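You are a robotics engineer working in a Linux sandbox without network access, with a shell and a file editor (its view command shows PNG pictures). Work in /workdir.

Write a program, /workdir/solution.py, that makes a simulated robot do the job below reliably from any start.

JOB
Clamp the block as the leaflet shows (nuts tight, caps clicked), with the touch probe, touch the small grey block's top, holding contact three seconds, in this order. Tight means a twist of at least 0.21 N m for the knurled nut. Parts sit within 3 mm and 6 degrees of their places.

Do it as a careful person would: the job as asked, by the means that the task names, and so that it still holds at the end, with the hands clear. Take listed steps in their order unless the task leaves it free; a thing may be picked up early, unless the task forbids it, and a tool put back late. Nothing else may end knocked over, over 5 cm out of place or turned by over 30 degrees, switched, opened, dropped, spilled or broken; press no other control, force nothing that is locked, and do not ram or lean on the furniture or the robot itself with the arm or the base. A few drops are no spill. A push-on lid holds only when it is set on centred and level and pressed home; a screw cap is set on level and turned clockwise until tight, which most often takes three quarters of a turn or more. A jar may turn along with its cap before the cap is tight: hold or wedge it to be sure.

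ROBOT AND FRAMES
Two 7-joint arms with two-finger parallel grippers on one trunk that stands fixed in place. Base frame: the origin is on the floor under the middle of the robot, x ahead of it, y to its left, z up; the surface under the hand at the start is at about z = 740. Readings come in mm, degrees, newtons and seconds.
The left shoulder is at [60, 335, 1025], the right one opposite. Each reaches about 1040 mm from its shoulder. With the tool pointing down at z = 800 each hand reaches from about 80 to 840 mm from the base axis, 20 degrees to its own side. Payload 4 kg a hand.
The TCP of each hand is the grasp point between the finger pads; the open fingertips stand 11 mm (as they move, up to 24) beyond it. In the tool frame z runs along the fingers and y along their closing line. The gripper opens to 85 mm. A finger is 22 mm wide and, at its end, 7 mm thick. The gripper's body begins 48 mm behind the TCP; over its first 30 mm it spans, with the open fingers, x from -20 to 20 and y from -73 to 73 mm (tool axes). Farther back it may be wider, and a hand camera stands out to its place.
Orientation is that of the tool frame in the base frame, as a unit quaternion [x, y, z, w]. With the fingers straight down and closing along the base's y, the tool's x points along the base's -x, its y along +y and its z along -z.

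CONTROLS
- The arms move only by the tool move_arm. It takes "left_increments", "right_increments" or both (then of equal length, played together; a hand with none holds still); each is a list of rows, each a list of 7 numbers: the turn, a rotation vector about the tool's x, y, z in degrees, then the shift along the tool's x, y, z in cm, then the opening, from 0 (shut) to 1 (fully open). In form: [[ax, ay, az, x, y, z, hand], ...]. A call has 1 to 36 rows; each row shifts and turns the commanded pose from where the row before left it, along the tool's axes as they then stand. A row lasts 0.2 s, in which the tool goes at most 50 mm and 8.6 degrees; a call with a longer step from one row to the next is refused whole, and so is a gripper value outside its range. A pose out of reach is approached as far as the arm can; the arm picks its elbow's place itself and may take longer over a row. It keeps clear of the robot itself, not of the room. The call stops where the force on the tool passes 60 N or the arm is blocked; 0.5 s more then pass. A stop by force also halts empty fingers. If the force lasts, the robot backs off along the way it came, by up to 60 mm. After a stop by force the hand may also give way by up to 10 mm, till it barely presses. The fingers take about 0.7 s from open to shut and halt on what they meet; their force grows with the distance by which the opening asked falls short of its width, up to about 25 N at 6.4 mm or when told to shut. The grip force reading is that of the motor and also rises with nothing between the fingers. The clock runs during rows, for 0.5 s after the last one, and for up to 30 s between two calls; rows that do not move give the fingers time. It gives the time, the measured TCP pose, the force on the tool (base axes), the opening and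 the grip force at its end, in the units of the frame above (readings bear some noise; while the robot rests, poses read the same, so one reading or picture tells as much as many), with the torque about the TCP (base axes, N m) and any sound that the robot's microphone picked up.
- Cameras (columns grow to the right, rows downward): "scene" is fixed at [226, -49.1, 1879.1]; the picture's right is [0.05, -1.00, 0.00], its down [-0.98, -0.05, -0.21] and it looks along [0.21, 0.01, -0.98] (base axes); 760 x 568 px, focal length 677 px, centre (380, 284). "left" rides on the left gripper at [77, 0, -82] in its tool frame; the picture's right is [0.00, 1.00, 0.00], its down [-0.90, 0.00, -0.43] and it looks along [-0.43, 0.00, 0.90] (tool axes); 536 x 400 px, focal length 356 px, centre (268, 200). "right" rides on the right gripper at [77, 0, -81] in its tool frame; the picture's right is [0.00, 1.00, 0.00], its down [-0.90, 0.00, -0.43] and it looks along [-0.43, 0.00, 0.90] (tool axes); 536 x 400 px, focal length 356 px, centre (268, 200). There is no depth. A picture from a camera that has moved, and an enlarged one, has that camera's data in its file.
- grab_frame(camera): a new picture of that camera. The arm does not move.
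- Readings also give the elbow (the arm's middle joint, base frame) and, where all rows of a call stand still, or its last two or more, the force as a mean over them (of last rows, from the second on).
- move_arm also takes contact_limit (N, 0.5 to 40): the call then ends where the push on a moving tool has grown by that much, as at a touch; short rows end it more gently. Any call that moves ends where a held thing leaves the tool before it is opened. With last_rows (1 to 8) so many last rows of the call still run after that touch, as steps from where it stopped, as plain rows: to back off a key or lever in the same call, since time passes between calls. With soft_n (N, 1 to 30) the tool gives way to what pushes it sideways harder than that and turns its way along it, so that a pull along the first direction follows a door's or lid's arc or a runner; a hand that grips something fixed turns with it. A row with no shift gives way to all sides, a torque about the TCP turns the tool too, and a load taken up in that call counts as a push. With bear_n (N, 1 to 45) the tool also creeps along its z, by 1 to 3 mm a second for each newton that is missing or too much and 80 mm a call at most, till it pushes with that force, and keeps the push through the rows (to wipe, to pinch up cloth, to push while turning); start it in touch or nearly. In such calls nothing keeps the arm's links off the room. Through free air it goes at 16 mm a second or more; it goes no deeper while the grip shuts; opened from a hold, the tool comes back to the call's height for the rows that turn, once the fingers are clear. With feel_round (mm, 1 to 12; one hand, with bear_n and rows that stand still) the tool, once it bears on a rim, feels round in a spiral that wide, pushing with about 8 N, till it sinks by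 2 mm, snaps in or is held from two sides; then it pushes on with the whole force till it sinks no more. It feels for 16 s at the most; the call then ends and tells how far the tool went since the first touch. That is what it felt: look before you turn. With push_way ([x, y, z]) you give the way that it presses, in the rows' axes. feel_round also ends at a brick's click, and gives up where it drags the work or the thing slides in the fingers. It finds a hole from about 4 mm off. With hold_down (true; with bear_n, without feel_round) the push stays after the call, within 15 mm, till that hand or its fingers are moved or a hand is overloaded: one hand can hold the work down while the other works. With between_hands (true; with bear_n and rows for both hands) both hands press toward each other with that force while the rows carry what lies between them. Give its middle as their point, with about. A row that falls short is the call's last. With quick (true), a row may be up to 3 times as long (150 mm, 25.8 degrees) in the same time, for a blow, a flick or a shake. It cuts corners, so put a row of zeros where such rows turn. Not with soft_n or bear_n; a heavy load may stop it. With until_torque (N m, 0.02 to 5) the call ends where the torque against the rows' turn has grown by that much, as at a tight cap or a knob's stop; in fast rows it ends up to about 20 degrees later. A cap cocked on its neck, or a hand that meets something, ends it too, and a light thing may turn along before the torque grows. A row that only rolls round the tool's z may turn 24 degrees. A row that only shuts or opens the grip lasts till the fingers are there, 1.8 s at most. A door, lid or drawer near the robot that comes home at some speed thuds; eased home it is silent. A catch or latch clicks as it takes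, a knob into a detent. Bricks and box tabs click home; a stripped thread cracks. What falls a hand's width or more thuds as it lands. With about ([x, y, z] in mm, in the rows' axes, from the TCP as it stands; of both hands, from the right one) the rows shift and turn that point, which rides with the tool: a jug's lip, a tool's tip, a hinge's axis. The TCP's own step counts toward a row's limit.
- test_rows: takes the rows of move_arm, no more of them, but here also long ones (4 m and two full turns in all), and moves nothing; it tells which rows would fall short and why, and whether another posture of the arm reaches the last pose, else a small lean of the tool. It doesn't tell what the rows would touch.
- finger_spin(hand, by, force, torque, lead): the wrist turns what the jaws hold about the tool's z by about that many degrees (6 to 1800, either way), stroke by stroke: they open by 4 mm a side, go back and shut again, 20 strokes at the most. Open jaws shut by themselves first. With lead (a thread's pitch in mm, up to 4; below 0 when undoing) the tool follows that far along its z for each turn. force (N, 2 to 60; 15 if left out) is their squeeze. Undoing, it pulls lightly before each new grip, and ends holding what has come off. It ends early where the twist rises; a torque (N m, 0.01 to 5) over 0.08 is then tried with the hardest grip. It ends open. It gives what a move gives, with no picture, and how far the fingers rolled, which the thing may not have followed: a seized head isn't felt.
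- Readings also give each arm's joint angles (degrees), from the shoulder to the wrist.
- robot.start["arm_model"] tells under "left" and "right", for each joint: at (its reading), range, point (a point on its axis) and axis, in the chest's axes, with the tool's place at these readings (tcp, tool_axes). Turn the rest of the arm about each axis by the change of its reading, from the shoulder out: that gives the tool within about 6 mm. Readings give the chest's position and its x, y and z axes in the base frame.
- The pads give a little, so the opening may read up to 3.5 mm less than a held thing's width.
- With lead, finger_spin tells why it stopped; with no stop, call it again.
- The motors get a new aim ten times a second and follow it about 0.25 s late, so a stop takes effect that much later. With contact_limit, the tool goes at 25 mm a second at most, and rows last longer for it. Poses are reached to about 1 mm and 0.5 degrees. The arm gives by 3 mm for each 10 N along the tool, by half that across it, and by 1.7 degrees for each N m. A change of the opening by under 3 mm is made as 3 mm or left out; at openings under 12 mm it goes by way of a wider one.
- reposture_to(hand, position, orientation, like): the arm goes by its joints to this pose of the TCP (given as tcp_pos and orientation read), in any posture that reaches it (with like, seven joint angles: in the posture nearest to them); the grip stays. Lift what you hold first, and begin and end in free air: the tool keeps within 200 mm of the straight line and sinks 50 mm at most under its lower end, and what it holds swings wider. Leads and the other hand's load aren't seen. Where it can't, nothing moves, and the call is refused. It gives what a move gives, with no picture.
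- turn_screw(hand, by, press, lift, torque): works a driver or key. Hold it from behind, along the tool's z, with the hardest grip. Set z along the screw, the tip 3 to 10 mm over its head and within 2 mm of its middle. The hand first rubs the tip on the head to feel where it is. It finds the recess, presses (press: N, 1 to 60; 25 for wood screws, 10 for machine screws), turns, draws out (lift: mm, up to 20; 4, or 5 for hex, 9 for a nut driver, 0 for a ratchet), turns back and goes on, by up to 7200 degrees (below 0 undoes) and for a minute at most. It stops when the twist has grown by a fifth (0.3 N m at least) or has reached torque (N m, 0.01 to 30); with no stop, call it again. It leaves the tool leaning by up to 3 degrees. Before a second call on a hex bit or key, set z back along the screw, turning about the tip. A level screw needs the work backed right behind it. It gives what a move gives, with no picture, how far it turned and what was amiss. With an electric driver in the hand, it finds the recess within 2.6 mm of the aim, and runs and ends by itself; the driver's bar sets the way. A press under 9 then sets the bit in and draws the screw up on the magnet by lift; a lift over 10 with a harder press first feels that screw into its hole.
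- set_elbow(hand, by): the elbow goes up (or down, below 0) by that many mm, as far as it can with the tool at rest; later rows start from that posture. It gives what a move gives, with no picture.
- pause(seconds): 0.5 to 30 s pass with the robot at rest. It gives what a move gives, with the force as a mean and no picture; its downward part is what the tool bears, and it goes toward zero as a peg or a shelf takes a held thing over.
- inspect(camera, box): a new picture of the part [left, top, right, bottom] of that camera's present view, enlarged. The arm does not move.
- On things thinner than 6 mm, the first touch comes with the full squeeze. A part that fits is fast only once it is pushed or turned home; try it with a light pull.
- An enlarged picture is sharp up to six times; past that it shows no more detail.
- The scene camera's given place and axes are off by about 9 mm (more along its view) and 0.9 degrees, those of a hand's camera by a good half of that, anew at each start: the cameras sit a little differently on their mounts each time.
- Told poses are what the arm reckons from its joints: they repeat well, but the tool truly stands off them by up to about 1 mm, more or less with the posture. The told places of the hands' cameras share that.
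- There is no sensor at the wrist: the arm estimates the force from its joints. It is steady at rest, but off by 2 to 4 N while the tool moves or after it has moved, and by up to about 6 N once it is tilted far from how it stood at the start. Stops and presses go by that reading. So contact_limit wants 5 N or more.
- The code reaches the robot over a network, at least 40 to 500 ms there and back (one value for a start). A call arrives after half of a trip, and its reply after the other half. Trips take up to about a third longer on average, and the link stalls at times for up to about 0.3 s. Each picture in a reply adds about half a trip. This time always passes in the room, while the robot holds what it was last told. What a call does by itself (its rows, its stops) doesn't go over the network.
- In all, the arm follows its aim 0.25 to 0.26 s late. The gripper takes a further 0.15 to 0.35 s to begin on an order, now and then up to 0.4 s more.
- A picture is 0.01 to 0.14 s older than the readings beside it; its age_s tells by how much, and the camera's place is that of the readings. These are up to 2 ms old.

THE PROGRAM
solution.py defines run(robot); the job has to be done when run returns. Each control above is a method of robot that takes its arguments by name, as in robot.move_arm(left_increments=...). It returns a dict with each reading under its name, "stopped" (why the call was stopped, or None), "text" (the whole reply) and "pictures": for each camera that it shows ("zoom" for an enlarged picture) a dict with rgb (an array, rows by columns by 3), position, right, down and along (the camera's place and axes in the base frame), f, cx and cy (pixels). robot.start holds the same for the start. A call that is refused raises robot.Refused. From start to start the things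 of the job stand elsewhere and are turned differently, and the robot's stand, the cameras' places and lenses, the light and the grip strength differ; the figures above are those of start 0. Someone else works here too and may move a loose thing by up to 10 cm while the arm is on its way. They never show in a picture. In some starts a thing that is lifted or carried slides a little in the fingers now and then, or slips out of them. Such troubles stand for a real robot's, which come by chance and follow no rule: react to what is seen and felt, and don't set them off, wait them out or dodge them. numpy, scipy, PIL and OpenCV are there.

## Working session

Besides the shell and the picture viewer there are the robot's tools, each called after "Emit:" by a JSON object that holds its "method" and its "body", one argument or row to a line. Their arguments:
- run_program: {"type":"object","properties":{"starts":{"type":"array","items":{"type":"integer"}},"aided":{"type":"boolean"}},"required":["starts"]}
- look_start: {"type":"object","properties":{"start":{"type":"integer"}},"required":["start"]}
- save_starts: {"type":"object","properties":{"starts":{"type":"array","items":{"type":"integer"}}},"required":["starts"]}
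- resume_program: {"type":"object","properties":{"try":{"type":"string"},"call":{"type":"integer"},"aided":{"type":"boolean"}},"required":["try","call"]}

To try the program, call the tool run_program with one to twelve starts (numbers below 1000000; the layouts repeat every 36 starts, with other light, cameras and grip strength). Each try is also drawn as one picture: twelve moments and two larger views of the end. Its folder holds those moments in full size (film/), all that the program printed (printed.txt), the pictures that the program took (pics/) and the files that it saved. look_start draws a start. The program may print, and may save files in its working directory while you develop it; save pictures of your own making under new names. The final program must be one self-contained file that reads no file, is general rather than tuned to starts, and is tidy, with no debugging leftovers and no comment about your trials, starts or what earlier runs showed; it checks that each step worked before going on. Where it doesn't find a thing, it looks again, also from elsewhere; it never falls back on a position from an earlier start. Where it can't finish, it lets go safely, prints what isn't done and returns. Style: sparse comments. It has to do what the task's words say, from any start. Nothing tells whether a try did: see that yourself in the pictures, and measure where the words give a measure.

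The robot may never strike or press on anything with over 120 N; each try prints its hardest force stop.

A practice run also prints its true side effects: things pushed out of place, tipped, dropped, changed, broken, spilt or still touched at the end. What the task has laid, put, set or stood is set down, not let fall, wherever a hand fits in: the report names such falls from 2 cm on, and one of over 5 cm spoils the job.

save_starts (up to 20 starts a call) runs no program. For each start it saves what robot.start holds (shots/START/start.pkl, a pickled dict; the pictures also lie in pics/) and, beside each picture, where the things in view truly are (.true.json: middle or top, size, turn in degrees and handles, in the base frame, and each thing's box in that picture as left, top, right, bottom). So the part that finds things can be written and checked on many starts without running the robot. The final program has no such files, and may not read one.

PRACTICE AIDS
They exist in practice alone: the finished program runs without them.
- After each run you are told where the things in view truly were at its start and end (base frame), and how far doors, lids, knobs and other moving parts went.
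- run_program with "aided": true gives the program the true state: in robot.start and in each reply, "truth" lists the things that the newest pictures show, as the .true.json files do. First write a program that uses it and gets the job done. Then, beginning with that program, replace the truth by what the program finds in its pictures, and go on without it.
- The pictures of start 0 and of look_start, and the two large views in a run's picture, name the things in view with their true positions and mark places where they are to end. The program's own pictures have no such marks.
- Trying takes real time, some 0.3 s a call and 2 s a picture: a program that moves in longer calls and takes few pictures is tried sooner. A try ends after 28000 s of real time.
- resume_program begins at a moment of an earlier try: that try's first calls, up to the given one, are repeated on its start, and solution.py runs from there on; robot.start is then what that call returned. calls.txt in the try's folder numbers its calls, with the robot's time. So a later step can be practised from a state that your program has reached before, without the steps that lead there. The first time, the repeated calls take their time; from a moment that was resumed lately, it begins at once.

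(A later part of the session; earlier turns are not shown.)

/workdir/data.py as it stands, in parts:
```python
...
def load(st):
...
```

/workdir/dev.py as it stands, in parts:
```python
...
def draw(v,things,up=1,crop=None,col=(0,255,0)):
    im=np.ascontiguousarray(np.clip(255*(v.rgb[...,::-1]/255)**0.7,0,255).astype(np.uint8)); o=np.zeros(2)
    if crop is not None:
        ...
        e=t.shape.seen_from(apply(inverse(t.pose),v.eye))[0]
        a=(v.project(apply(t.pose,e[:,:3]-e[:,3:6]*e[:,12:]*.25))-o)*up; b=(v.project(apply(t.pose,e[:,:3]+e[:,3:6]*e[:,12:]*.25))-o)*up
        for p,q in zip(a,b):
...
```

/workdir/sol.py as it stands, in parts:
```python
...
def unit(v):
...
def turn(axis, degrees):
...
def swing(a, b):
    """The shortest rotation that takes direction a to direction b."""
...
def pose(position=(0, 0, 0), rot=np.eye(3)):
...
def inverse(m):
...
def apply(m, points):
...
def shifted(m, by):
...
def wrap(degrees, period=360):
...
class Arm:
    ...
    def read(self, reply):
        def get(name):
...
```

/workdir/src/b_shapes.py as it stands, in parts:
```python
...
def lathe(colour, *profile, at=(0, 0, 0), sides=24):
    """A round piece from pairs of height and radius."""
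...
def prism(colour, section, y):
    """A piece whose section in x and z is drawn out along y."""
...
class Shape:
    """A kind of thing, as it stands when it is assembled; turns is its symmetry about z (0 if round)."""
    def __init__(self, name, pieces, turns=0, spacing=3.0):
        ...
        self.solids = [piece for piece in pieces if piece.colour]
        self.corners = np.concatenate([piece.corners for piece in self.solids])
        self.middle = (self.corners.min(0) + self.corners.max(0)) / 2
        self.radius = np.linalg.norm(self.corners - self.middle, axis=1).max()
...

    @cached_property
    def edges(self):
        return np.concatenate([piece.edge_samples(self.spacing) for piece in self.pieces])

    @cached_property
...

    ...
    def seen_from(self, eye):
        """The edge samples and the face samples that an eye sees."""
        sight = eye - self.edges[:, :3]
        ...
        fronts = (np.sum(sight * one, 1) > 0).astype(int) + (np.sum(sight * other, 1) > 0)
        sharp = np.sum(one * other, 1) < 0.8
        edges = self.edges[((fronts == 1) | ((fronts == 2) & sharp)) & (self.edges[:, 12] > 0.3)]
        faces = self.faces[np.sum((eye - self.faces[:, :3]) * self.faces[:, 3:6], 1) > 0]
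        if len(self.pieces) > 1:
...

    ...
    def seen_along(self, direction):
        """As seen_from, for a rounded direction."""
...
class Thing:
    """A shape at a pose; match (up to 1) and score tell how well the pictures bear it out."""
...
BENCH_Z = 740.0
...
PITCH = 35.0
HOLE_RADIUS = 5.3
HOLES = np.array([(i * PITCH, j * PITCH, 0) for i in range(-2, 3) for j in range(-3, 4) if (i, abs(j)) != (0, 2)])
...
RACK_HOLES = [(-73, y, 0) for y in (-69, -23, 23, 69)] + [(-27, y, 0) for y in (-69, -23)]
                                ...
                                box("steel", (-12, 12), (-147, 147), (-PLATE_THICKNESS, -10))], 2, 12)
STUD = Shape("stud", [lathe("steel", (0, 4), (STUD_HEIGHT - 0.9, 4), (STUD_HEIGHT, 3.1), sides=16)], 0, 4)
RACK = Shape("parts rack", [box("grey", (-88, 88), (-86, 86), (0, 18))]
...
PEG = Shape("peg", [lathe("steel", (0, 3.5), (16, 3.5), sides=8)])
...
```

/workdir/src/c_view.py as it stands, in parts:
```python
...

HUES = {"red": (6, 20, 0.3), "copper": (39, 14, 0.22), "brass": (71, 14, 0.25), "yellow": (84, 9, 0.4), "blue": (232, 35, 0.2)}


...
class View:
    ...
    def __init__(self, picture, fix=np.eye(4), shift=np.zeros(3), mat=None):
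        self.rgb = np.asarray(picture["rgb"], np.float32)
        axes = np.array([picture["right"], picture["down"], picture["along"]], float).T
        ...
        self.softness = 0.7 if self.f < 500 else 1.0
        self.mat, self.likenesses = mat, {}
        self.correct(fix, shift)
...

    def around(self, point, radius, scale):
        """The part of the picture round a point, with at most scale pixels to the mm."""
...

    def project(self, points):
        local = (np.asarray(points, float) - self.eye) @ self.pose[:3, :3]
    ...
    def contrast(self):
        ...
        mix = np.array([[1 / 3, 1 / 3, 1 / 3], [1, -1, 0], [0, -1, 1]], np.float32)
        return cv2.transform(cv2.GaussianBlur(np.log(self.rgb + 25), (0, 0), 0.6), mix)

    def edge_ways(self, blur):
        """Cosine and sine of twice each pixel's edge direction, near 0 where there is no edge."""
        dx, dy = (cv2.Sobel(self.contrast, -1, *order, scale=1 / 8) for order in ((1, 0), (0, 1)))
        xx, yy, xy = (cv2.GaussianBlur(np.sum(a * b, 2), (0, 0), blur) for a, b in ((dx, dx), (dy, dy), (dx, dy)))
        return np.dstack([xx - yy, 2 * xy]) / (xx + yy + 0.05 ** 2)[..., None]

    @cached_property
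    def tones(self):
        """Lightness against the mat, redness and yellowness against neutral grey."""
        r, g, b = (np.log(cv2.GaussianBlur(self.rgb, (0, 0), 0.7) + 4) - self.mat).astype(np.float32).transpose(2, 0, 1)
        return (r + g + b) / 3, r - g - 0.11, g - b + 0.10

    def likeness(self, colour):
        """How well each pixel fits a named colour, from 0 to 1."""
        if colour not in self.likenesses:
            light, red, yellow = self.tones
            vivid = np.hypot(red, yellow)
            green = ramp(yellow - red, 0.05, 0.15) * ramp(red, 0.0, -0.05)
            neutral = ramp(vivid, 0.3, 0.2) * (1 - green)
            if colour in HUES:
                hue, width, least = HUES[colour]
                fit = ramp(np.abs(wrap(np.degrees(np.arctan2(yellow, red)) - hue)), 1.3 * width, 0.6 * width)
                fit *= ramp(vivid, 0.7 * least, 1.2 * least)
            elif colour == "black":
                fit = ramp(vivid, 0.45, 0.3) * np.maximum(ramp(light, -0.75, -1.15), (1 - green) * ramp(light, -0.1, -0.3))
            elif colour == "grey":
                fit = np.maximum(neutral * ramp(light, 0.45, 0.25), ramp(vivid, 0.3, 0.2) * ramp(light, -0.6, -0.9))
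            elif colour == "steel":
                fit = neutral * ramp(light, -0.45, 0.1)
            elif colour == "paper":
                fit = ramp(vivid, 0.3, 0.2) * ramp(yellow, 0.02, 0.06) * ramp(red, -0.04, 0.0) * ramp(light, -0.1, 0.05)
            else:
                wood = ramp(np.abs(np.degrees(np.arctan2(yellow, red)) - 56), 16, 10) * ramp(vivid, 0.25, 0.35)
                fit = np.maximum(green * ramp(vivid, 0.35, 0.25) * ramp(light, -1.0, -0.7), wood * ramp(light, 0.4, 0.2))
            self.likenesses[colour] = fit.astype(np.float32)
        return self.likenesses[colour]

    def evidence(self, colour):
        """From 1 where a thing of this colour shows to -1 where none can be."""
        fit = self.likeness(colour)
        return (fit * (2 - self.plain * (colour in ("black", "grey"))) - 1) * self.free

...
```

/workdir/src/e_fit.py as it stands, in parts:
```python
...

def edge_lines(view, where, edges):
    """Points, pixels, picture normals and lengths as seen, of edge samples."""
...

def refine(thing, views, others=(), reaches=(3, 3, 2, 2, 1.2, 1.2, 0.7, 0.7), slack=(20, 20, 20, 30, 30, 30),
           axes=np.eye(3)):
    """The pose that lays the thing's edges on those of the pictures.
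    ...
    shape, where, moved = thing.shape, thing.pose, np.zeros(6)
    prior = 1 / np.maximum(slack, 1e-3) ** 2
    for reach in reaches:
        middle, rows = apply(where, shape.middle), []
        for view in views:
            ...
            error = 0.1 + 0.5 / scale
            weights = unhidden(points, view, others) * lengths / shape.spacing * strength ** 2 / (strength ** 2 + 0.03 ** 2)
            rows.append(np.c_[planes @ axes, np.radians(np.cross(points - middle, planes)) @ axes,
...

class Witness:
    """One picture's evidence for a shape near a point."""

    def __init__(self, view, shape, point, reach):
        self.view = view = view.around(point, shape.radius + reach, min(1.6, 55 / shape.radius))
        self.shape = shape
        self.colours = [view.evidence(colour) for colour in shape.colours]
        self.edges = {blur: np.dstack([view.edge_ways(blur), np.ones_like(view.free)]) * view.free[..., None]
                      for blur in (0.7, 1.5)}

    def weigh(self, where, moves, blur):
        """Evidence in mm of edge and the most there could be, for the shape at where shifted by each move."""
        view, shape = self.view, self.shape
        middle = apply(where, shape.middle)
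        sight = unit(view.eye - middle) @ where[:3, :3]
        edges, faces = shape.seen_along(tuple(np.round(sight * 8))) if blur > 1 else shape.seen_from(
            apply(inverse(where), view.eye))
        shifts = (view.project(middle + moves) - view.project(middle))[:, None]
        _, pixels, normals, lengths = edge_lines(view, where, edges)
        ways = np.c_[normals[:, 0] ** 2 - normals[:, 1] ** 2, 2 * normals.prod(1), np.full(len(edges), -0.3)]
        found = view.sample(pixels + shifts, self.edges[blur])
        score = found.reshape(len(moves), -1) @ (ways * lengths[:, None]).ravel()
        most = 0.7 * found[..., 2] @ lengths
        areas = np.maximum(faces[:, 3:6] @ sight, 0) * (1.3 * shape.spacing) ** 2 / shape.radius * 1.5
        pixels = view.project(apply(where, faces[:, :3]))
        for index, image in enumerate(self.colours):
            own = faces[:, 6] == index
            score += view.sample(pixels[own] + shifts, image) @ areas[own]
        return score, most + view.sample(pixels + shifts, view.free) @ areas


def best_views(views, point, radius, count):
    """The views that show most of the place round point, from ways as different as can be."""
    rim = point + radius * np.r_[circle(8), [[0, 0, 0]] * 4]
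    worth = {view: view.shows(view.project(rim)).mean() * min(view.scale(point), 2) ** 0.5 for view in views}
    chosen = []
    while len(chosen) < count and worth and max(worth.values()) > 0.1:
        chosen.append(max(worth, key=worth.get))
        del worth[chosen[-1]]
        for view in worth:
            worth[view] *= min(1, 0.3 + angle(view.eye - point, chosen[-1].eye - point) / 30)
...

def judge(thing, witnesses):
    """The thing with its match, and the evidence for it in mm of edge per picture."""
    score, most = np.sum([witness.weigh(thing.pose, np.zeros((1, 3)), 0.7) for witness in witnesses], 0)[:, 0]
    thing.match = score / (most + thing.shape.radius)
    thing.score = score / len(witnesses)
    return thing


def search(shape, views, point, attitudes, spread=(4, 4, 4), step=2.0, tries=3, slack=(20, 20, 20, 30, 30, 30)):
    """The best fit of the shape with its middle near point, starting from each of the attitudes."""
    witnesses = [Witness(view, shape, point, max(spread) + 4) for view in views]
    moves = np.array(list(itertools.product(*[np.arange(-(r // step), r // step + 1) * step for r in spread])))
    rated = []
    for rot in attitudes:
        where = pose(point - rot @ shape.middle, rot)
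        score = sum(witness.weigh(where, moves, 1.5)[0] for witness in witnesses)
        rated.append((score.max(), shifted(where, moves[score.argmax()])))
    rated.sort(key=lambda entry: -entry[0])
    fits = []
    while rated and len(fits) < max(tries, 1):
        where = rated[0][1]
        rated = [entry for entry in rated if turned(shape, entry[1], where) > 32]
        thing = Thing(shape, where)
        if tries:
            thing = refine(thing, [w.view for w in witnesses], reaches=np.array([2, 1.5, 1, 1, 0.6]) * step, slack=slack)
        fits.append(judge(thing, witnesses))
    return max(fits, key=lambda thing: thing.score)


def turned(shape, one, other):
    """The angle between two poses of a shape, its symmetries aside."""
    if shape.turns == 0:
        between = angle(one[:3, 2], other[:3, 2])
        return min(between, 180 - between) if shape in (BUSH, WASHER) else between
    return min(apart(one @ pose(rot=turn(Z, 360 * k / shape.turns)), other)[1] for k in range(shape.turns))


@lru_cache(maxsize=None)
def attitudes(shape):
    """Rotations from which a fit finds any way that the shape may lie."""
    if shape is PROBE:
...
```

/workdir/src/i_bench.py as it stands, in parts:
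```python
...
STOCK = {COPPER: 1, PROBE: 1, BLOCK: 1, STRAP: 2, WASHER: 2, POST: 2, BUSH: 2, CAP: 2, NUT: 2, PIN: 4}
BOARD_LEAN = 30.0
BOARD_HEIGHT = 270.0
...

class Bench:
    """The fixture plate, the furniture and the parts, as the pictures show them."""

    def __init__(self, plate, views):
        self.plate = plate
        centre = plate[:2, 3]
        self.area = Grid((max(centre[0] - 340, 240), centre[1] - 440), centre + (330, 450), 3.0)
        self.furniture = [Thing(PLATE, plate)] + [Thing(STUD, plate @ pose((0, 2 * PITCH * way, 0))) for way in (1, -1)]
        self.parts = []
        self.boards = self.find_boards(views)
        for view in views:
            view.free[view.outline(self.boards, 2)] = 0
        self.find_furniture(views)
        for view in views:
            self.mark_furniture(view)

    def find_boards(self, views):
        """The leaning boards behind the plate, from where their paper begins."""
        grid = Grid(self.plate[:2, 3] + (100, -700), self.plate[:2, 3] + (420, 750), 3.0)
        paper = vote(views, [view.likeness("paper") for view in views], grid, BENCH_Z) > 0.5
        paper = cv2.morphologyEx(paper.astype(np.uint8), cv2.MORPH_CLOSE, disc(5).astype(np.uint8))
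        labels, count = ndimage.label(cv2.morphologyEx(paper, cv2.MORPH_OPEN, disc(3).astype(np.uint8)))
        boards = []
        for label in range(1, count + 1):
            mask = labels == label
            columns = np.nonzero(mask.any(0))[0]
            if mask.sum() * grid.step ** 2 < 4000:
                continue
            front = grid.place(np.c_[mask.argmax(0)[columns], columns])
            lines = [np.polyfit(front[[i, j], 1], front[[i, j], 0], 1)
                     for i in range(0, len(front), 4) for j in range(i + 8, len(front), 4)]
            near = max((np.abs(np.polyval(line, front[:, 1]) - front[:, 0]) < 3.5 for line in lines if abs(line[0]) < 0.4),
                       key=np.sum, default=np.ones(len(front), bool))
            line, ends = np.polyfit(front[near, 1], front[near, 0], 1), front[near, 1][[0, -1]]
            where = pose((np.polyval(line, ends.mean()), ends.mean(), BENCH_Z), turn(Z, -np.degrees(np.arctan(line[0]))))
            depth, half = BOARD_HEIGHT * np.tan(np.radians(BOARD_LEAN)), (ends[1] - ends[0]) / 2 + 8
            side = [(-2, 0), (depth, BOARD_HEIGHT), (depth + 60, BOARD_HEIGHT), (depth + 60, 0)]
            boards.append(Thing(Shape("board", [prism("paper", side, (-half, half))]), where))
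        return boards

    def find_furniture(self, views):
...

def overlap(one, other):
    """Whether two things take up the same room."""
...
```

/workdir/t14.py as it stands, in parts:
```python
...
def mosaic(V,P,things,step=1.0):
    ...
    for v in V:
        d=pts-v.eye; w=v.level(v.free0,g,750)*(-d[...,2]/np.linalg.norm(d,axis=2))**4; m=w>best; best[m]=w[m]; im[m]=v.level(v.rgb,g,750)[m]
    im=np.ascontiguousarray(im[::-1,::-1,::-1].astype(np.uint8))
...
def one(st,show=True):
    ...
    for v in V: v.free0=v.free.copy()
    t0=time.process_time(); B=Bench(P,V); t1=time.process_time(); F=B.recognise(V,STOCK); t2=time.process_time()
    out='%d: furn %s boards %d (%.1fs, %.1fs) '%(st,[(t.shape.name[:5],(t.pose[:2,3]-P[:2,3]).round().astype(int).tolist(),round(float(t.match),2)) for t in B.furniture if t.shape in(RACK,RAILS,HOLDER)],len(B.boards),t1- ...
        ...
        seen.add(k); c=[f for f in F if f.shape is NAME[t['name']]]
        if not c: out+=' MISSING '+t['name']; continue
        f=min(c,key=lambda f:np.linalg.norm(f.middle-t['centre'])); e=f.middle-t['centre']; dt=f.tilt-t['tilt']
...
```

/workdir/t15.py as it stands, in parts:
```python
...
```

```bash
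cd /workdir; python3 - <<'E'
import pickle,numpy as np
S=pickle.load(open('v/colours.pkl','rb'))
for k in ('brass bush','spatter cap','copper chill plate','heel post','small strap clamp'):
    p=S[k]; red=p[:,0]-p[:,1]-.11; yel=p[:,1]-p[:,2]+.1; h=np.degrees(np.arctan2(yel,red)); s=np.hypot(red,yel); l=p.mean(1)
    for lo,hi in ((.25,.5),(.5,.8),(.8,1.1),(1.1,1.4),(1.4,3)):
        m=(s>lo)&(s<hi)
        if m.sum()>20: print(k[:10],lo,'share %.2f'%m.mean(),'hue',np.percentile(h[m],[5,25,50,75,95]).round(),'l',np.percentile(l[m],[5,50,95]).round(1))
E
```

```text
brass bush 0.25 share 0.07 hue [59. 67. 75. 86. 93.] l [-1.4 -0.4  0.4]
brass bush 0.5 share 0.41 hue [70. 72. 74. 76. 84.] l [-1.2 -0.1  0.3]
brass bush 0.8 share 0.29 hue [72. 74. 75. 78. 82.] l [-1.4 -0.6 -0.1]
brass bush 1.1 share 0.07 hue [74. 77. 78. 80. 83.] l [-2.  -1.1 -0.6]
brass bush 1.4 share 0.10 hue [72. 78. 80. 82. 84.] l [-2.4 -1.8 -1.1]
spatter ca 0.25 share 0.01 hue [68. 70. 73. 76. 84.] l [-1.2 -0.3  0. ]
spatter ca 0.5 share 0.04 hue [75. 77. 78. 80. 82.] l [-1.1 -0.2  0.2]
spatter ca 0.8 share 0.41 hue [78. 79. 80. 81. 82.] l [-0.9 -0.   0.1]
spatter ca 1.1 share 0.36 hue [80. 81. 81. 82. 83.] l [-1.  -0.2  0. ]
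spatter ca 1.4 share 0.16 hue [81. 82. 83. 83. 84.] l [-1.6 -0.6 -0.2]
copper chi 0.25 share 0.18 hue [38. 49. 54. 61. 77.] l [-0.2  0.3  0.4]
copper chi 0.5 share 0.81 hue [38. 41. 42. 44. 47.] l [-0.6 -0.2  0.2]
heel post 0.25 share 0.02 hue [11. 18. 21. 26. 32.] l [-1.2 -0.8 -0.2]
heel post 0.5 share 0.17 hue [ 3.  4.  7. 13. 20.] l [-1.3 -0.4 -0.1]
heel post 0.8 share 0.60 hue [ 3.  5.  6.  8. 13.] l [-1.2 -0.5 -0.3]
heel post 1.1 share 0.20 hue [ 4.  5.  6.  7. 10.] l [-1.3 -0.7 -0.6]
small stra 0.25 share 0.12 hue [-141. -127. -125. -122. -120.] l [-1.3 -0.2  0. ]
small stra 0.5 share 0.74 hue [-135. -130. -128. -126. -122.] l [-1.2 -0.4 -0.2]
small stra 0.8 share 0.02 hue [-142. -138. -135. -132. -127.] l [-2.1 -1.4 -0.7]
small stra 1.1 share 0.01 hue [-146. -143. -141. -138.   70.] l [-2.6 -1.8 -0.2]
small stra 1.4 share 0.01 hue [-150. -145. -141. -119.  -89.] l [-3.1 -2.4 -1.9]
```

```bash
cd /workdir; python3 - <<'E'
s=open('/workdir/src/c_view.py').read()
s=s.replace('''HUES = {"red": (6, 20, 0.3), "copper": (39, 14, 0.22), "brass": (71, 14, 0.25), "yellow": (84, 9, 0.4), "blue": (232, 35, 0.2)}
''','''HUES = {"red": (6, 18, 0.3), "copper": (44, 16, 0.22), "gold": (77, 15, 0.25), "blue": (232, 35, 0.2)}
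''')
a=s.index('    def around('); b=s.index('    def project(')
s=s[:a]+'''    def resampled(self, factor, corner, size):
        move = np.array([[factor, 0, -corner[0]], [0, factor, -corner[1]]])
        rgb = self.rgb if factor > 0.8 else cv2.GaussianBlur(self.rgb, (0, 0), 0.4 / factor)
        right, down, along = self.pose[:3, :3].T
        cx, cy = self.centre * factor - corner + 0.5
        part = View(dict(rgb=cv2.warpAffine(rgb, move, size, borderMode=cv2.BORDER_REPLICATE), position=self.eye,
                         right=right, down=down, along=along, f=self.f * factor, cx=cx, cy=cy), mat=self.mat)
        part.free, part.plain = (cv2.warpAffine(mask, move, size) for mask in (self.free, self.plain))
        part.softness = max(0.7, self.softness * factor)
        return part

    def halved(self):
        return self.resampled(0.5, np.zeros(2), self.size // 2)

    def around(self, point, radius, scale=np.inf):
        """The part of the picture round a point, with at most scale pixels to the mm."""
        factor = min(1.0, scale / self.scale(point))
        half = 1.25 * radius * self.scale(point) * factor + 5
        low = np.floor(np.clip(self.project(point) * factor - half, -4, self.size * factor - 4))
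        high = np.ceil(np.clip(self.project(point) * factor + half, low + 8, self.size * factor + 4))
        return self.resampled(factor, low, (high - low).astype(int))

'''+s[b:]
s=s.replace('self.rgb = np.asarray(picture["rgb"], np.float32)','self.rgb = np.ascontiguousarray(picture["rgb"], np.uint8)')
s=s.replace('''    @cached_property
    def light(self):
        return self.rgb.mean(2)
''','''    @cached_property
    def light(self):
        return cv2.transform(self.rgb.astype(np.float32), np.full((1, 3), 1 / 3))
''')
s=s.replace("np.log(self.rgb + 25), (0, 0), 0.6)","cv2.log(self.rgb + np.float32(25)), (0, 0), 0.6)")
a=s.index('    def edge_ways('); b=s.index('    def evidence(')
s=s[:a]+'''    def edge_ways(self, blur):
        """Cosine and sine of twice each pixel's edge direction, near 0 where there is no edge."""
        dx, dy = (cv2.Sobel(self.contrast, -1, *order, scale=1 / 8) for order in ((1, 0), (0, 1)))
        xx, yy, xy = (cv2.GaussianBlur(cv2.transform(a * b, np.ones((1, 3))), (0, 0), blur)
                      for a, b in ((dx, dx), (dy, dy), (dx, dy)))
        return np.array([xx - yy, 2 * xy]) / (xx + yy + 0.05 ** 2)

    @cached_property
    def tones(self):
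        """Lightness against the mat; redness, yellowness and vividness against neutral grey; hue; greenness."""
        logs = cv2.split(cv2.log(cv2.GaussianBlur(self.rgb + np.float32(4), (0, 0), 0.7)))
        r, g, b = (channel - float(mat) for channel, mat in zip(logs, self.mat))
        red, yellow = r - g - 0.11, g - b + 0.10
        vivid, hue = cv2.cartToPolar(red, yellow, angleInDegrees=True)
        return (r + g + b) / 3, red, yellow, vivid, hue, ramp(yellow - red, 0.05, 0.15) * ramp(red, 0.0, -0.05)

    def likeness(self, colour):
        """How well each pixel fits a named colour, from 0 to 1."""
        light, red, yellow, vivid, hue, green = self.tones
        if colour in HUES:
            middle, width, least = HUES[colour]
            return ramp(np.abs(wrap(hue - middle)), 1.3 * width, 0.6 * width) * ramp(vivid, 0.7 * least, 1.2 * least)
        if colour in ("brass", "yellow"):
            pure = ramp(vivid + 0.55 * light, 0.68, 0.92)
            return self.likeness("gold") * (0.35 + 0.65 * (pure if colour == "yellow" else 1 - pure))
        pale = ramp(vivid, 0.3, 0.2)
        if colour == "black":
            return ramp(vivid, 0.45, 0.3) * np.maximum(ramp(light, -0.75, -1.15), (1 - green) * ramp(light, -0.1, -0.3))
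        if colour == "grey":
            return pale * np.maximum((1 - green) * ramp(light, 0.45, 0.25), ramp(light, -0.6, -0.9))
        if colour == "steel":
            return pale * (1 - green) * ramp(light, -0.45, 0.1)
        if colour == "paper":
            return pale * ramp(yellow, 0.02, 0.06) * ramp(red, -0.04, 0.0) * ramp(light, -0.1, 0.05)
        wood = ramp(np.abs(hue - 56), 16, 10) * ramp(vivid, 0.25, 0.35) * ramp(light, 0.4, 0.2)
        return np.maximum(green * ramp(vivid, 0.35, 0.25) * ramp(light, -1.0, -0.7), wood)

'''+s[b:]
s=s.replace("self.mat, self.likenesses = mat, {}","self.mat = mat")
s=s.replace('''        fit = self.likeness(colour)
        return (fit * (2 - self.plain * (colour in ("black", "grey"))) - 1) * self.free''','''        return (self.likeness(colour) * (2 - self.plain * (colour in ("black", "grey"))) - 1) * self.free''')
open('/workdir/src/c_view.py','w').write(s)

s=open('/workdir/src/b_shapes.py').read()
s=s.replace('''        sharp = np.sum(one * other, 1) < 0.8
        edges = self.edges[((fronts == 1) | ((fronts == 2) & sharp)) & (self.edges[:, 12] > 0.3)]
''','''        bend = 1 - np.sum(one * other, 1)
        edges = np.c_[self.edges, np.where(fronts == 1, 1, np.minimum(bend, 0.8))]
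        edges = edges[((fronts == 1) | ((fronts == 2) & (bend > 0.2))) & (edges[:, 12] > 0.3)]
''').replace('"""The edge samples and the face samples that an eye sees."""','"""The edge samples that an eye sees, each with a weight, and the face samples."""')
s=s.replace('''        self.corners = np.concatenate([piece.corners for piece in self.solids])
''','''        self.corners = np.concatenate([piece.corners for piece in self.solids])
''')
open('/workdir/src/b_shapes.py','w').write(s)

s=open('/workdir/src/e_fit.py').read()
a=s.index('class Witness'); b=s.index('def best_views')
s=s[:a]+'''class Witness:
    """One picture's evidence for a shape near a point, with edges blurred for a search in steps of that many mm."""

    WAYS = np.array([[np.cos(a), np.sin(a)] for a in np.arange(8) * np.pi / 4], np.float32)

    def __init__(self, view, shape, point, reach, step=0.0):
        self.shape, self.rough = shape, step > 0
        self.view = view = view.around(point, shape.radius + reach, 2.4 / step if step else min(2.0, 90 / shape.radius))
        ways = view.edge_ways(max(0.7, 0.7 * step * view.scale(point)))
        edges = (np.tensordot(self.WAYS, ways, 1) - np.float32(0.3)) * view.free
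        layers = np.concatenate([edges, [view.evidence(colour) for colour in shape.colours], [view.free]])
        self.margin = int(2 * reach * view.scale(point)) + 2
        self.layers = np.pad(layers, [(0, 0)] + [(2 * self.margin,) * 2] * 2)

    def template(self, where):
        """For the shape at where: its middle, and the layers, places and weights of its samples."""
        view, shape = self.view, self.shape
        middle = apply(where, shape.middle)
        sight = unit(view.eye - middle) @ where[:3, :3]
        edges, faces = (shape.seen_along(tuple(np.round(sight * 8))) if self.rough
                        else shape.seen_from(apply(inverse(where), view.eye)))
        _, pixels, normals, lengths = edge_lines(view, where, edges)
        ways = np.round(np.arctan2(normals[:, 1], normals[:, 0]) * 8 / np.pi) % 8
        areas = np.maximum(faces[:, 3:6] @ sight, 0) * 2.5 * shape.spacing ** 2 / shape.radius
        pixels = np.concatenate([pixels, view.project(apply(where, faces[:, :3]))])
        pixels = np.round(np.clip(pixels, -self.margin, view.size + self.margin - 1)) + 2 * self.margin
        return (middle, np.concatenate([ways, 8 + faces[:, 6]]).astype(int), (pixels @ [1, self.layers.shape[2]]).astype(int),
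                np.concatenate([lengths * edges[:, 13], areas]).astype(np.float32))

    def weigh(self, where, moves):
        """The evidence, in mm of edge, for the shape at where shifted by each of the moves."""
        middle, layers, places, weights = self.template(where)
        shifts = np.round(np.clip(self.view.project(middle + moves) - self.view.project(middle), -self.margin, self.margin))
        shifts, same = np.unique((shifts @ [1, self.layers.shape[2]]).astype(int), return_inverse=True)
        return (self.layers.take(layers * self.layers[0].size + places + shifts[:, None]) @ weights)[same]

    def verdict(self, where):
        """The evidence for the shape at where, and the most there could be."""
        _, layers, places, weights = self.template(where)
        return (self.layers.take(layers * self.layers[0].size + places) @ weights,
                self.layers[-1].take(places) @ (weights * np.where(layers < 8, 0.7, 1)))


'''+s[b:]
a=s.index('def judge'); b=s.index('def turned')
s=s[:a]+'''def judge(thing, witnesses):
    score, most = np.sum([witness.verdict(thing.pose) for witness in witnesses], 0)
    thing.match, thing.score = score / (most + thing.shape.radius), score / len(witnesses)
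    return thing


def scan(shape, views, point, rotations, spread, step):
    """For each rotation the best place for the shape's middle near point, the likeliest first."""
    witnesses = [Witness(view, shape, point, max(spread) + 2, step) for view in views]
    moves = np.array(list(itertools.product(*[np.arange(-(r // step), r // step + 1) * step for r in spread])))
    found = []
    for rot in rotations:
        where = pose(point - rot @ shape.middle, rot)
        score = sum(witness.weigh(where, moves) for witness in witnesses) / len(views)
        found.append(Thing(shape, shifted(where, moves[score.argmax()])))
        found[-1].score = score.max()
    return sorted(found, key=lambda thing: -thing.score)


def levelled(thing):
    """The thing turned about its middle so that its z is plumb."""
    up = Z if thing.tilt < 90 else -Z
    return Thing(thing.shape, pose(thing.middle, swing(thing.pose[:3, 2], up)) @ shifted(thing.pose, -thing.middle))


def polish(guesses, views, tries, others=(), reach=4.0):
    """The best of some unlike guesses once they are refined; a thing that may stand level is taken to do so."""
    shape, fits = guesses[0].shape, []
    witnesses = [Witness(view, shape, guesses[0].middle, 16) for view in views]
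    parts = [witness.view for witness in witnesses]
    reaches = np.array([1, 0.7, 0.5, 0.35, 0.25]) * reach
    for _ in range(tries):
        if guesses:
            guess = guesses[0]
            guesses = [other for other in guesses if turned(shape, other.pose, guess.pose) > 32]
            if abs(guess.pose[2, 2]) > 0.85:
                fits.append(judge(refine(levelled(guess), parts, others, reaches, LEVEL), witnesses))
                fits[-1].score += 0.06 * abs(fits[-1].score)
            if not (fits and fits[-1].match > SURE and shape.turns == 0):
                fits.append(judge(refine(guess, parts, others, reaches), witnesses))
    return max(fits, key=lambda thing: thing.score)


'''+s[b:]
s=s.replace('''def refine(thing, views, others=(), reaches=(3, 3, 2, 2, 1.2, 1.2, 0.7, 0.7), slack=(20, 20, 20, 30, 30, 30),
           axes=np.eye(3)):''','''def refine(thing, views, others=(), reaches=(3, 2, 1.2, 0.7, 0.5), slack=LOOSE, axes=np.eye(3)):''')
s=s.replace('''def edge_lines(''','''LOOSE = (20, 20, 20, 30, 30, 30)
LEVEL = (20, 20, 20, 0, 0, 30)
SURE = 0.55


def edge_lines(''',1)
s=s.replace('''    prior = 1 / np.maximum(slack, 1e-3) ** 2
''','''    prior = 1 / np.maximum(slack, 1e-3) ** 2
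    views = [view.around(thing.middle, shape.radius + 8) for view in views]
''')
s=s.replace("unhidden(points, view, others) * lengths / shape.spacing * strength ** 2 / (strength ** 2 + 0.03 ** 2)","unhidden(points, view, others) * lengths * edges[:, 13] / shape.spacing / (1 + (0.03 / (strength + 1e-6)) ** 2)")
open('/workdir/src/e_fit.py','w').write(s)

s=open('/workdir/src/i_bench.py').read()
a=s.index('class Bench'); b=s.index('def overlap')
s=s[:a]+'''class Bench:
    """The fixture plate, the furniture and the parts, as the pictures show them."""

    def __init__(self, plate, views):
        self.plate = plate
        centre = plate[:2, 3]
        self.area = Grid((max(centre[0] - 340, 240), centre[1] - 400), centre + (330, 440), 3.0)
        self.furniture = [Thing(PLATE, plate)] + [Thing(STUD, plate @ pose((0, 2 * PITCH * way, 0))) for way in (1, -1)]
        self.boards = find_boards([view.halved() for view in views], plate)
        strike(views, self.boards)
        self.parts = self.recognise(views, {COPPER: 1})
        self.find_furniture(views)
        for view in views:
            self.mark_furniture(view)
        self.parts += self.recognise(views, {**STOCK, COPPER: 0})

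    def find_furniture(self, views):
        """The two racks and the probe's holder, each by its size among the grey things beside the plate."""
        small = [view.halved() for view in views]
        for shape, size in ((RACK, (176, 172)), (RAILS, (144, 128)), (HOLDER, (50, 50))):
            images = [view.likeness("grey") * ~view.outline(self.furniture, 1) for view in small]
            grey = vote(small, images, self.area, BENCH_Z + 8)
            for part in self.parts:
                cv2.fillConvexPoly(grey, cv2.convexHull(self.area.cell(part.corners)[:, ::-1].astype(np.int32)), 0.7)
            cells = np.round(np.array(size[::-1]) / self.area.step).astype(int)
            turns = [self.plate[:3, :3] @ turn(Z, 90 * k) for k in range(4 // shape.turns if shape.turns else 1)]
            for cell in peaks(1.6 * cv2.blur(grey, cells) - cv2.blur(grey, cells + 12), 8, 5, 0.1):
                point = np.r_[self.area.place(cell), BENCH_Z + shape.middle[2]]
                chosen = best_views(views, point, 0.6 * shape.radius, 4)
                if not chosen:
                    continue
                thing = scan(shape, chosen, point, turns, (24, 24, 0), 3.0)[0]
                thing = refine(thing, chosen, reaches=(4, 3, 2), slack=(20, 20, 0, 0, 0, 10))
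                if judge(thing, [Witness(view, shape, thing.middle, 2) for view in chosen]).match > 0.33:
                    self.furniture.append(thing)
                    if shape is RACK:
                        self.furniture += [Thing(PEG, thing.pose @ pose(np.add(at, 18 * Z))) for at in RACK_PEGS]
                    break

    def holes(self):
        racks = [thing.pose for thing in self.furniture if thing.shape is RACK]
        return [self.plate @ pose(at) for at in HOLES] + [rack @ pose(np.add(at, 18 * Z)) for rack in racks for at in RACK_HOLES]

    def mark_furniture(self, view):
        dark = [Thing(HOLE, where) for where in self.holes()] + [thing for thing in self.furniture if thing.shape is HOLDER]
        light = np.log(cv2.blur(view.light, (3, 3)) + 4) - float(view.mat.mean())
        view.plain = np.maximum(view.outline(self.furniture, 1) * ramp(light, -0.55, -0.35), view.outline(dark, 1))

    def blobs(self, shape, colour, views, grid):
        """Places where a colour shows in a patch of about the shape's size, the likeliest first."""
        images = [np.maximum(view.evidence(colour), 0) for view in views]
        if colour == "steel":
            images = [image * ~view.outline(self.furniture[:1], 1) for view, image in zip(views, images)]
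        size = {COPPER: 14, BLOCK: 14, STRAP: 6, PROBE: 7}.get(shape, 4) / grid.step
        heights = BENCH_Z + np.array([7, 14, 21, 28, 35] + [48] * (shape is PROBE))
        votes = [vote(views, images, grid, z) for z in heights]
        worth = np.array([cv2.GaussianBlur(v, (0, 0), size) - 0.6 * cv2.GaussianBlur(v, (0, 0), 3 * size) for v in votes])
        return [np.r_[grid.place(cell), heights[worth[:, cell[0], cell[1]].argmax()]]
                for cell in peaks(worth.max(0), max(2 * size, 3), 6 if shape.turns else 50, 0.06)]

    def find_large(self, shape, views, points, count):
        found = []
        for point in points:
            chosen = best_views(views, point, 30, 3)
            if chosen and sum(thing.match > 0.4 for thing in found) < count and not near(found, point, 0.6 * shape.radius):
                rough = sketch(shape, chosen, point)
                chosen = best_views(views, rough.middle, 30, 5)
                found += [fit_near(rough, chosen)] if chosen else []
        return found

    def find_small(self, wanted, views, points):
        """First what stands upright; where that leaves some wanting, whatever way they lie."""
        def enough():
            return all(sum(t.shape is shape and t.match > SURE for t in found) >= count for shape, count in wanted.items())
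        found, doubtful = [], []
        for rank, point in enumerate(points):
            chosen = best_views(views, point, 12, 4)
            if enough() or not chosen or near([thing for thing in found if thing.match > SURE], point, 12):
                continue
            guesses = [scan(shape, chosen, point, [np.eye(3)], (6, 6, 8), 2.0)[0] for shape in wanted]
            guess = max(guesses, key=lambda thing: thing.score)
            if guess.score > 2.5 * guess.shape.radius:
                found.append(polish([guess], chosen, 1))
            if guess.score <= 2.5 * guess.shape.radius or found[-1].match <= SURE:
                doubtful.append((rank, guess.score, point, chosen))
        spare = sum(wanted.values()) - sum(thing.match > SURE for thing in found) + 2
        likely = doubtful[:spare] + sorted(doubtful[spare:], key=lambda entry: -entry[1])[:2]
        for _, _, point, chosen in likely:
            if not enough():
                found.append(fit_any_way(wanted, chosen, point))
        return found

    def recognise(self, views, wanted, grid=None):
        """Finds up to the wanted number of each shape; what it finds is struck from the views."""
        found, small = [], [view.halved() for view in views]
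        for colour, family in FAMILIES:
            shapes = {shape: wanted[shape] for shape in family if wanted.get(shape)}
            if not shapes:
                continue
            points = self.blobs(family[0], colour, small, grid or self.area)
            fits = (self.find_large(family[0], views, points, shapes[family[0]]) if family[0].turns
                    else self.find_small(shapes, views, points))
            new = []
            for thing in sorted(fits, key=lambda fit: -fit.match):
                room = sum(other.shape is thing.shape for other in new) < shapes[thing.shape]
                if thing.match > 0.15 and room and not any(overlap(thing, other) for other in new):
                    new.append(thing)
            strike(views + small, new)
            found += new
        return found


def strike(views, things):
    for view in views:
        view.free[view.outline(things, 1)] = 0


def near(things, point, distance):
    return any(np.linalg.norm(thing.middle - point) < distance for thing in things)


def sketch(shape, views, point):
    """A first guess at a large part from a point in its coloured patch."""
    if shape is PROBE:
        fits = [scan(shape, views, point - 49 * ways[0][:, 2], ways, (4, 4, 8), 4.0)[0]
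                for ways in np.reshape(attitudes(shape), (-1, 6, 3, 3))[:, ::2]]
        return max(fits, key=lambda thing: thing.score)
    level = [rot for rot in attitudes(shape) if rot[2, 2] > 0.999]
    if shape is BLOCK:
        return scan(shape, views, np.r_[point[:2], BENCH_Z + 38], level, (40, 40, 8), 4.0)[0]
    return scan(shape, views, point, level, (28, 28, 4), 4.0)[0]


def fit_near(guess, views, others=()):
    """The best fit of a large part that lies about as guessed, or end for end."""
    shape, axis = guess.shape, 2 if guess.shape is PROBE else 0
    ways = [rot for rot in attitudes(shape) if abs(rot[:2, axis] @ unit(guess.pose[:2, axis])) > 0.92
            and (shape is not PROBE or rot[:, 2] @ guess.pose[:3, 2] > 0)]
    return polish(scan(shape, views, guess.middle, ways, (9, 9, 9), 3.0), views, 2, others, 6.0)


def fit_any_way(shapes, views, point, others=()):
    """The best fit of any of some round shapes near point, whatever way it lies."""
    fits = [polish(scan(shape, views, point, attitudes(shape), (4, 4, 6), 2.0), views, 3, others) for shape in shapes]
    return max(fits, key=lambda thing: thing.score)


def find_boards(views, plate):
    """The boards that lean back behind the plate, from where their paper begins."""
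    grid = Grid(plate[:2, 3] + (100, -700), plate[:2, 3] + (420, 750), 3.0)
    paper = vote(views, [view.likeness("paper") for view in views], grid, BENCH_Z) > 0.35
    paper = cv2.morphologyEx(paper.astype(np.uint8), cv2.MORPH_CLOSE, disc(2).astype(np.uint8))
    labels, count = ndimage.label(paper)
    boards = []
    for label in range(1, count + 1):
        mask = labels == label
        columns = np.nonzero(mask.any(0))[0]
        if mask.sum() * grid.step ** 2 < 4000 or len(columns) < 20:
            continue
        front = grid.place(np.c_[mask.argmax(0)[columns], columns])
        pairs = [(a, b) for a, b in itertools.combinations(front[::4], 2) if abs(b[0] - a[0]) < 0.3 * (b[1] - a[1])]
        edge = max((front[np.abs((front - a) @ unit((b - a)[::-1] * [1, -1])) < 4] for a, b in pairs), key=len, default=front)
        line, ends = np.polyfit(edge[:, 1], edge[:, 0], 1), edge[[0, -1], 1]
        where = pose((np.polyval(line, ends.mean()), ends.mean(), BENCH_Z), turn(Z, -np.degrees(np.arctan(line[0]))))
        depth, half = BOARD_HEIGHT * np.tan(np.radians(BOARD_LEAN)), (ends[1] - ends[0]) / 2 + 8
        side = [(-2, 0), (depth, BOARD_HEIGHT), (depth + 60, BOARD_HEIGHT), (depth + 60, 0)]
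        boards.append(Thing(Shape("board", [prism("paper", side, (-half, half))]), where))
    return boards


'''+s[b:]
s=s.replace('BOARD_LEAN = 30.0','''FAMILIES = [("copper", (COPPER,)), ("gold", (PROBE,)), ("grey", (BLOCK,)), ("blue", (STRAP,)), ("steel", (WASHER,)),
            ("red", (POST,)), ("gold", (BUSH, CAP)), ("black", (PIN, NUT))]
BOARD_LEAN = 30.0''')
open('/workdir/src/i_bench.py','w').write(s)
s=open('/workdir/src/b_shapes.py').read()
s=s.replace('STUD = Shape(','HOLE = Shape("hole", [lathe("black", (-0.1, HOLE_RADIUS), (0, HOLE_RADIUS), sides=12)])\nSTUD = Shape(')
open('/workdir/src/b_shapes.py','w').write(s)
s=open('/workdir/t14.py').read()
s=s.replace("F=B.recognise(V,STOCK)","F=B.parts").replace("v.level(v.rgb,g,750)[m]","v.level(v.rgb,g,750)[m]").replace("' MISSING '","' MISSING '")
open('/workdir/t14.py','w').write(s)
E
sed -i 's/e\[:,12:\]/e[:,12:13]/g; s/(v.rgb\[...,::-1\]\/255)/(v.rgb[...,::-1]\/255.)/' dev.py
python3 build.py; python3 t15.py 0 | cut -c1-130 | tail -34|head -24;  time python3 t14.py
```

```text
        1    0.000    0.000   31.561   31.561 {built-in method builtins.exec}
        1    0.002    0.002   31.561   31.561 <string>:1(<module>)
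        1    0.002    0.002   31.559   31.559 /workdir/t14.py:15(one)
        1    0.004    0.004   29.691   29.691 /workdir/sol.py:1026(__init__)
        2    0.001    0.001   28.284   14.142 /workdir/sol.py:1115(recognise)
        4    0.015    0.004   19.191    4.798 /workdir/sol.py:1093(find_small)
      369    0.160    0.000   15.814    0.043 /workdir/sol.py:695(scan)
       14    0.006    0.000   14.908    1.065 /workdir/sol.py:1164(fit_any_way)
     3907    0.180    0.000   12.996    0.003 {built-in method builtins.sum}
    16843    0.048    0.000   10.862    0.001 /workdir/sol.py:702(<genexpr>)
    13290    1.208    0.000   10.814    0.001 /workdir/sol.py:662(weigh)
       47    0.022    0.000    9.356    0.199 /workdir/sol.py:714(polish)
    13856    1.480    0.000    7.840    0.001 /workdir/sol.py:647(template)
      142    0.556    0.004    7.442    0.052 /workdir/sol.py:600(refine)
        4    0.001    0.000    6.410    1.602 /workdir/sol.py:1083(find_large)
     1486    0.321    0.000    5.311    0.004 /workdir/sol.py:638(__init__)
     5451    1.056    0.000    5.104    0.001 /workdir/sol.py:194(seen_from)
        8    0.008    0.001    3.383    0.423 /workdir/sol.py:1144(sketch)
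        8    0.009    0.001    2.893    0.362 /workdir/sol.py:1156(fit_near)
     5349    0.066    0.000    2.749    0.001 /workdir/sol.py:191(blocks)
    16662    0.758    0.000    2.512    0.000 /workdir/sol.py:564(edge_lines)
    15425    1.761    0.000    2.473    0.000 /workdir/sol.py:138(blocks)
        8    0.019    0.002    2.286    0.286 /workdir/sol.py:1071(blobs)
     2079    0.029    0.000    2.226    0.001 /workdir/sol.py:208(seen_along)
0: 25s
    BAD locating pin [580.0, 85.0, 763.0] tilt 0: err [-13. 109.  -1.] tilt 41 m0.26
    BAD small strap clamp [296.0, -300.0, 746.0] tilt 0: err [ 39. 193.  -0.] tilt 0 m0.79
    low: [('locating pin', 0.26, 41)] n=17
11: 16s
    BAD spatter cap [492.0, 24.0, 766.0] tilt 0: err [ 0.  2. -4.] tilt 180 m0.58
    BAD spatter cap [504.0, -19.0, 766.0] tilt 0: err [ 0.  2. -3.] tilt 180 m0.60
    low: [] n=19
12: 23s
    BAD small strap clamp [642.0, -380.0, 746.0] tilt 0: err [ 20. 263.  -1.] tilt 0 m0.77
    BAD spatter cap [577.0, -111.0, 766.0] tilt 0: err [-1. -0. -4.] tilt 180 m0.57
    low: [('grey block', 0.3, 7)] n=17
13: 20s
    BAD small strap clamp [883.0, -288.0, 746.0] tilt 0: err [-405.  170.    1.] tilt 0 m0.80
    BAD spatter cap [749.0, 129.0, 748.0] tilt 0: err [-1.  1. -2.] tilt 180 m0.58
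    low: [('grey block', 0.35, 0)] n=18
14: 22s
    BAD small strap clamp [772.0, -237.0, 746.0] tilt 0: err [-404.   41.    1.] tilt 0 m0.82
    BAD knurled nut [498.0, 337.0, 766.0] tilt 0: err [-2.  2. -5.] tilt 14 m0.42
    low: [('grey block', 0.3, 9), ('knurled nut', 0.42, 14)] n=17
15: 21s
    BAD locating pin [700.0, 309.0, 760.0] tilt 0: err [-252. -116.   -0.] tilt 0 m0.55
    BAD heel post [402.0, 148.0, 753.0] tilt 180: err [  2.  -1. -15.] tilt 0 m0.61
    BAD spatter cap [592.0, 51.0, 766.0] tilt 0: err [ 1. -1. -3.] tilt 180 m0.57
    low: [] n=17
18: 27s
    BAD small strap clamp [796.0, -112.0, 746.0] tilt 0: err [-332.   92.    1.] tilt 0 m0.78
    BAD spatter cap [725.0, 397.0, 748.0] tilt 0: err [ 1. -0. -2.] tilt 180 m0.68
    low: [('grey block', 0.33, 19)] n=17
4: 21s
    BAD locating pin [598.0, 470.0, 760.0] tilt 0: err [-1. -1.  9.] tilt 180 m0.48
    BAD small strap clamp [643.0, -147.0, 746.0] tilt 0: err [-335.  185.    0.] tilt 0 m0.79
    BAD spatter cap [641.0, 297.0, 748.0] tilt 0: err [-1.  0. -3.] tilt 180 m0.47
    low: [('grey block', 0.39, 0)] n=18
6: 14s
    BAD heel post [686.0, 57.0, 753.0] tilt 180: err [ -1.  -1. -15.] tilt 0 m0.57
    BAD small strap clamp [668.0, -279.0, 746.0] tilt 0: err [-311.  243.   -1.] tilt 0 m0.79
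    BAD spatter cap [558.0, 104.0, 766.0] tilt 0: err [-1. -0. -4.] tilt 180 m0.57
    low: [] n=18
7: 23s
    BAD locating pin [662.0, 405.0, 760.0] tilt 0: err [-69. -14. -14.] tilt 85 m0.45
    BAD small strap clamp [626.0, -180.0, 746.0] tilt 0: err [-265.  -62.    1.] tilt 0 m0.78 MISSING spatter cap
    low: [('touch probe', 0.45, 80), ('locating pin', 0.45, 86)] n=15
8: 15s
    BAD spatter cap [501.0, 56.0, 748.0] tilt 0: err [-22. 152.  -2.] tilt 180 m0.53
    low: [('grey block', 0.45, 0)] n=18
9: 17s
    BAD spatter cap [487.0, 34.0, 748.0] tilt 0: err [-0.  1. -3.] tilt 180 m0.54
    low: [('grey block', 0.45, 4)] n=19
19: 23s
    BAD locating pin [402.0, -52.0, 760.0] tilt 0: err [285. 171.   1.] tilt 0 m0.49
    BAD locating pin [436.0, 331.0, 760.0] tilt 0: err [  7. -44.   1.] tilt 0 m0.60
    BAD spatter cap [628.0, 114.0, 748.0] tilt 90: err [-1.  0.  5.] tilt 27 m0.29
    BAD knurled nut [619.0, 316.0, 754.0] tilt 90: err [-42.  62.  18.] tilt 12 m0.32
    low: [('grey block', 0.44, 16), ('spatter cap', 0.29, 27), ('knurled nut', 0.32, 12)] n=15
21: 18s
    BAD locating pin [650.0, 217.0, 757.0] tilt 45: err [ 2. -2. -2.] tilt 28 m0.35
    BAD spatter cap [566.0, 10.0, 766.0] tilt 0: err [132. 347. -22.] tilt 180 m0.57
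    low: [('grey block', 0.37, 6), ('locating pin', 0.35, 29)] n=18
22: 25s
    BAD small grey block [653.0, -175.0, 780.0] tilt 14: err [-457.  -17.   -5.] tilt 0 m0.31
    BAD spatter cap [704.0, -38.0, 748.0] tilt 0: err [-0.  1. -4.] tilt 180 m0.59
    BAD spatter cap [492.0, 214.0, 748.0] tilt 0: err [ 212. -251.   -4.] tilt 180 m0.59
    low: [('grey block', 0.31, 0)] n=17
25: 24s
    BAD small grey block [620.0, -180.0, 777.0] tilt 13: err [-141.   38.  -20.] tilt 0 m0.44
    BAD brass bush [561.0, 157.0, 764.0] tilt 0: err [-51. 122.   1.] tilt 0 m0.77
    BAD small strap clamp [301.0, -215.0, 746.0] tilt 0: err [353. 207.   0.] tilt 0 m0.76
    low: [('grey block', 0.44, 1), ('spatter cap', 0.43, 87)] n=17
28: 18s
    low: [('grey block', 0.43, 2), ('spatter cap', 0.34, 0)] n=19
29: 21s
    BAD spatter cap [511.0, 308.0, 766.0] tilt 0: err [-1. -2. -2.] tilt 180 m0.56
    low: [('grey block', 0.29, 14)] n=18
31: 22s
    BAD locating pin [560.0, 60.0, 763.0] tilt 0: err [-27. -72.  -8.] tilt 47 m0.27 MISSING spatter cap
    low: [('grey block', 0.36, 0), ('locating pin', 0.27, 48)] n=15
32: 21s
    BAD locating pin [690.0, 363.0, 760.0] tilt 0: err [-0. -1.  9.] tilt 180 m0.51
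    BAD small strap clamp [397.0, -224.0, 746.0] tilt 0: err [321.  -6.   0.] tilt 0 m0.75
    BAD spatter cap [427.0, 306.0, 748.0] tilt 0: err [292.  15.  -3.] tilt 180 m0.63
    low: [('grey block', 0.41, 0), ('locating pin', 0.35, 0)] n=17
34: 24s
    low: [('locating pin', 0.43, 0)] n=19
real	4m47.922s
user	7m47.279s
sys	0m12.552s
```

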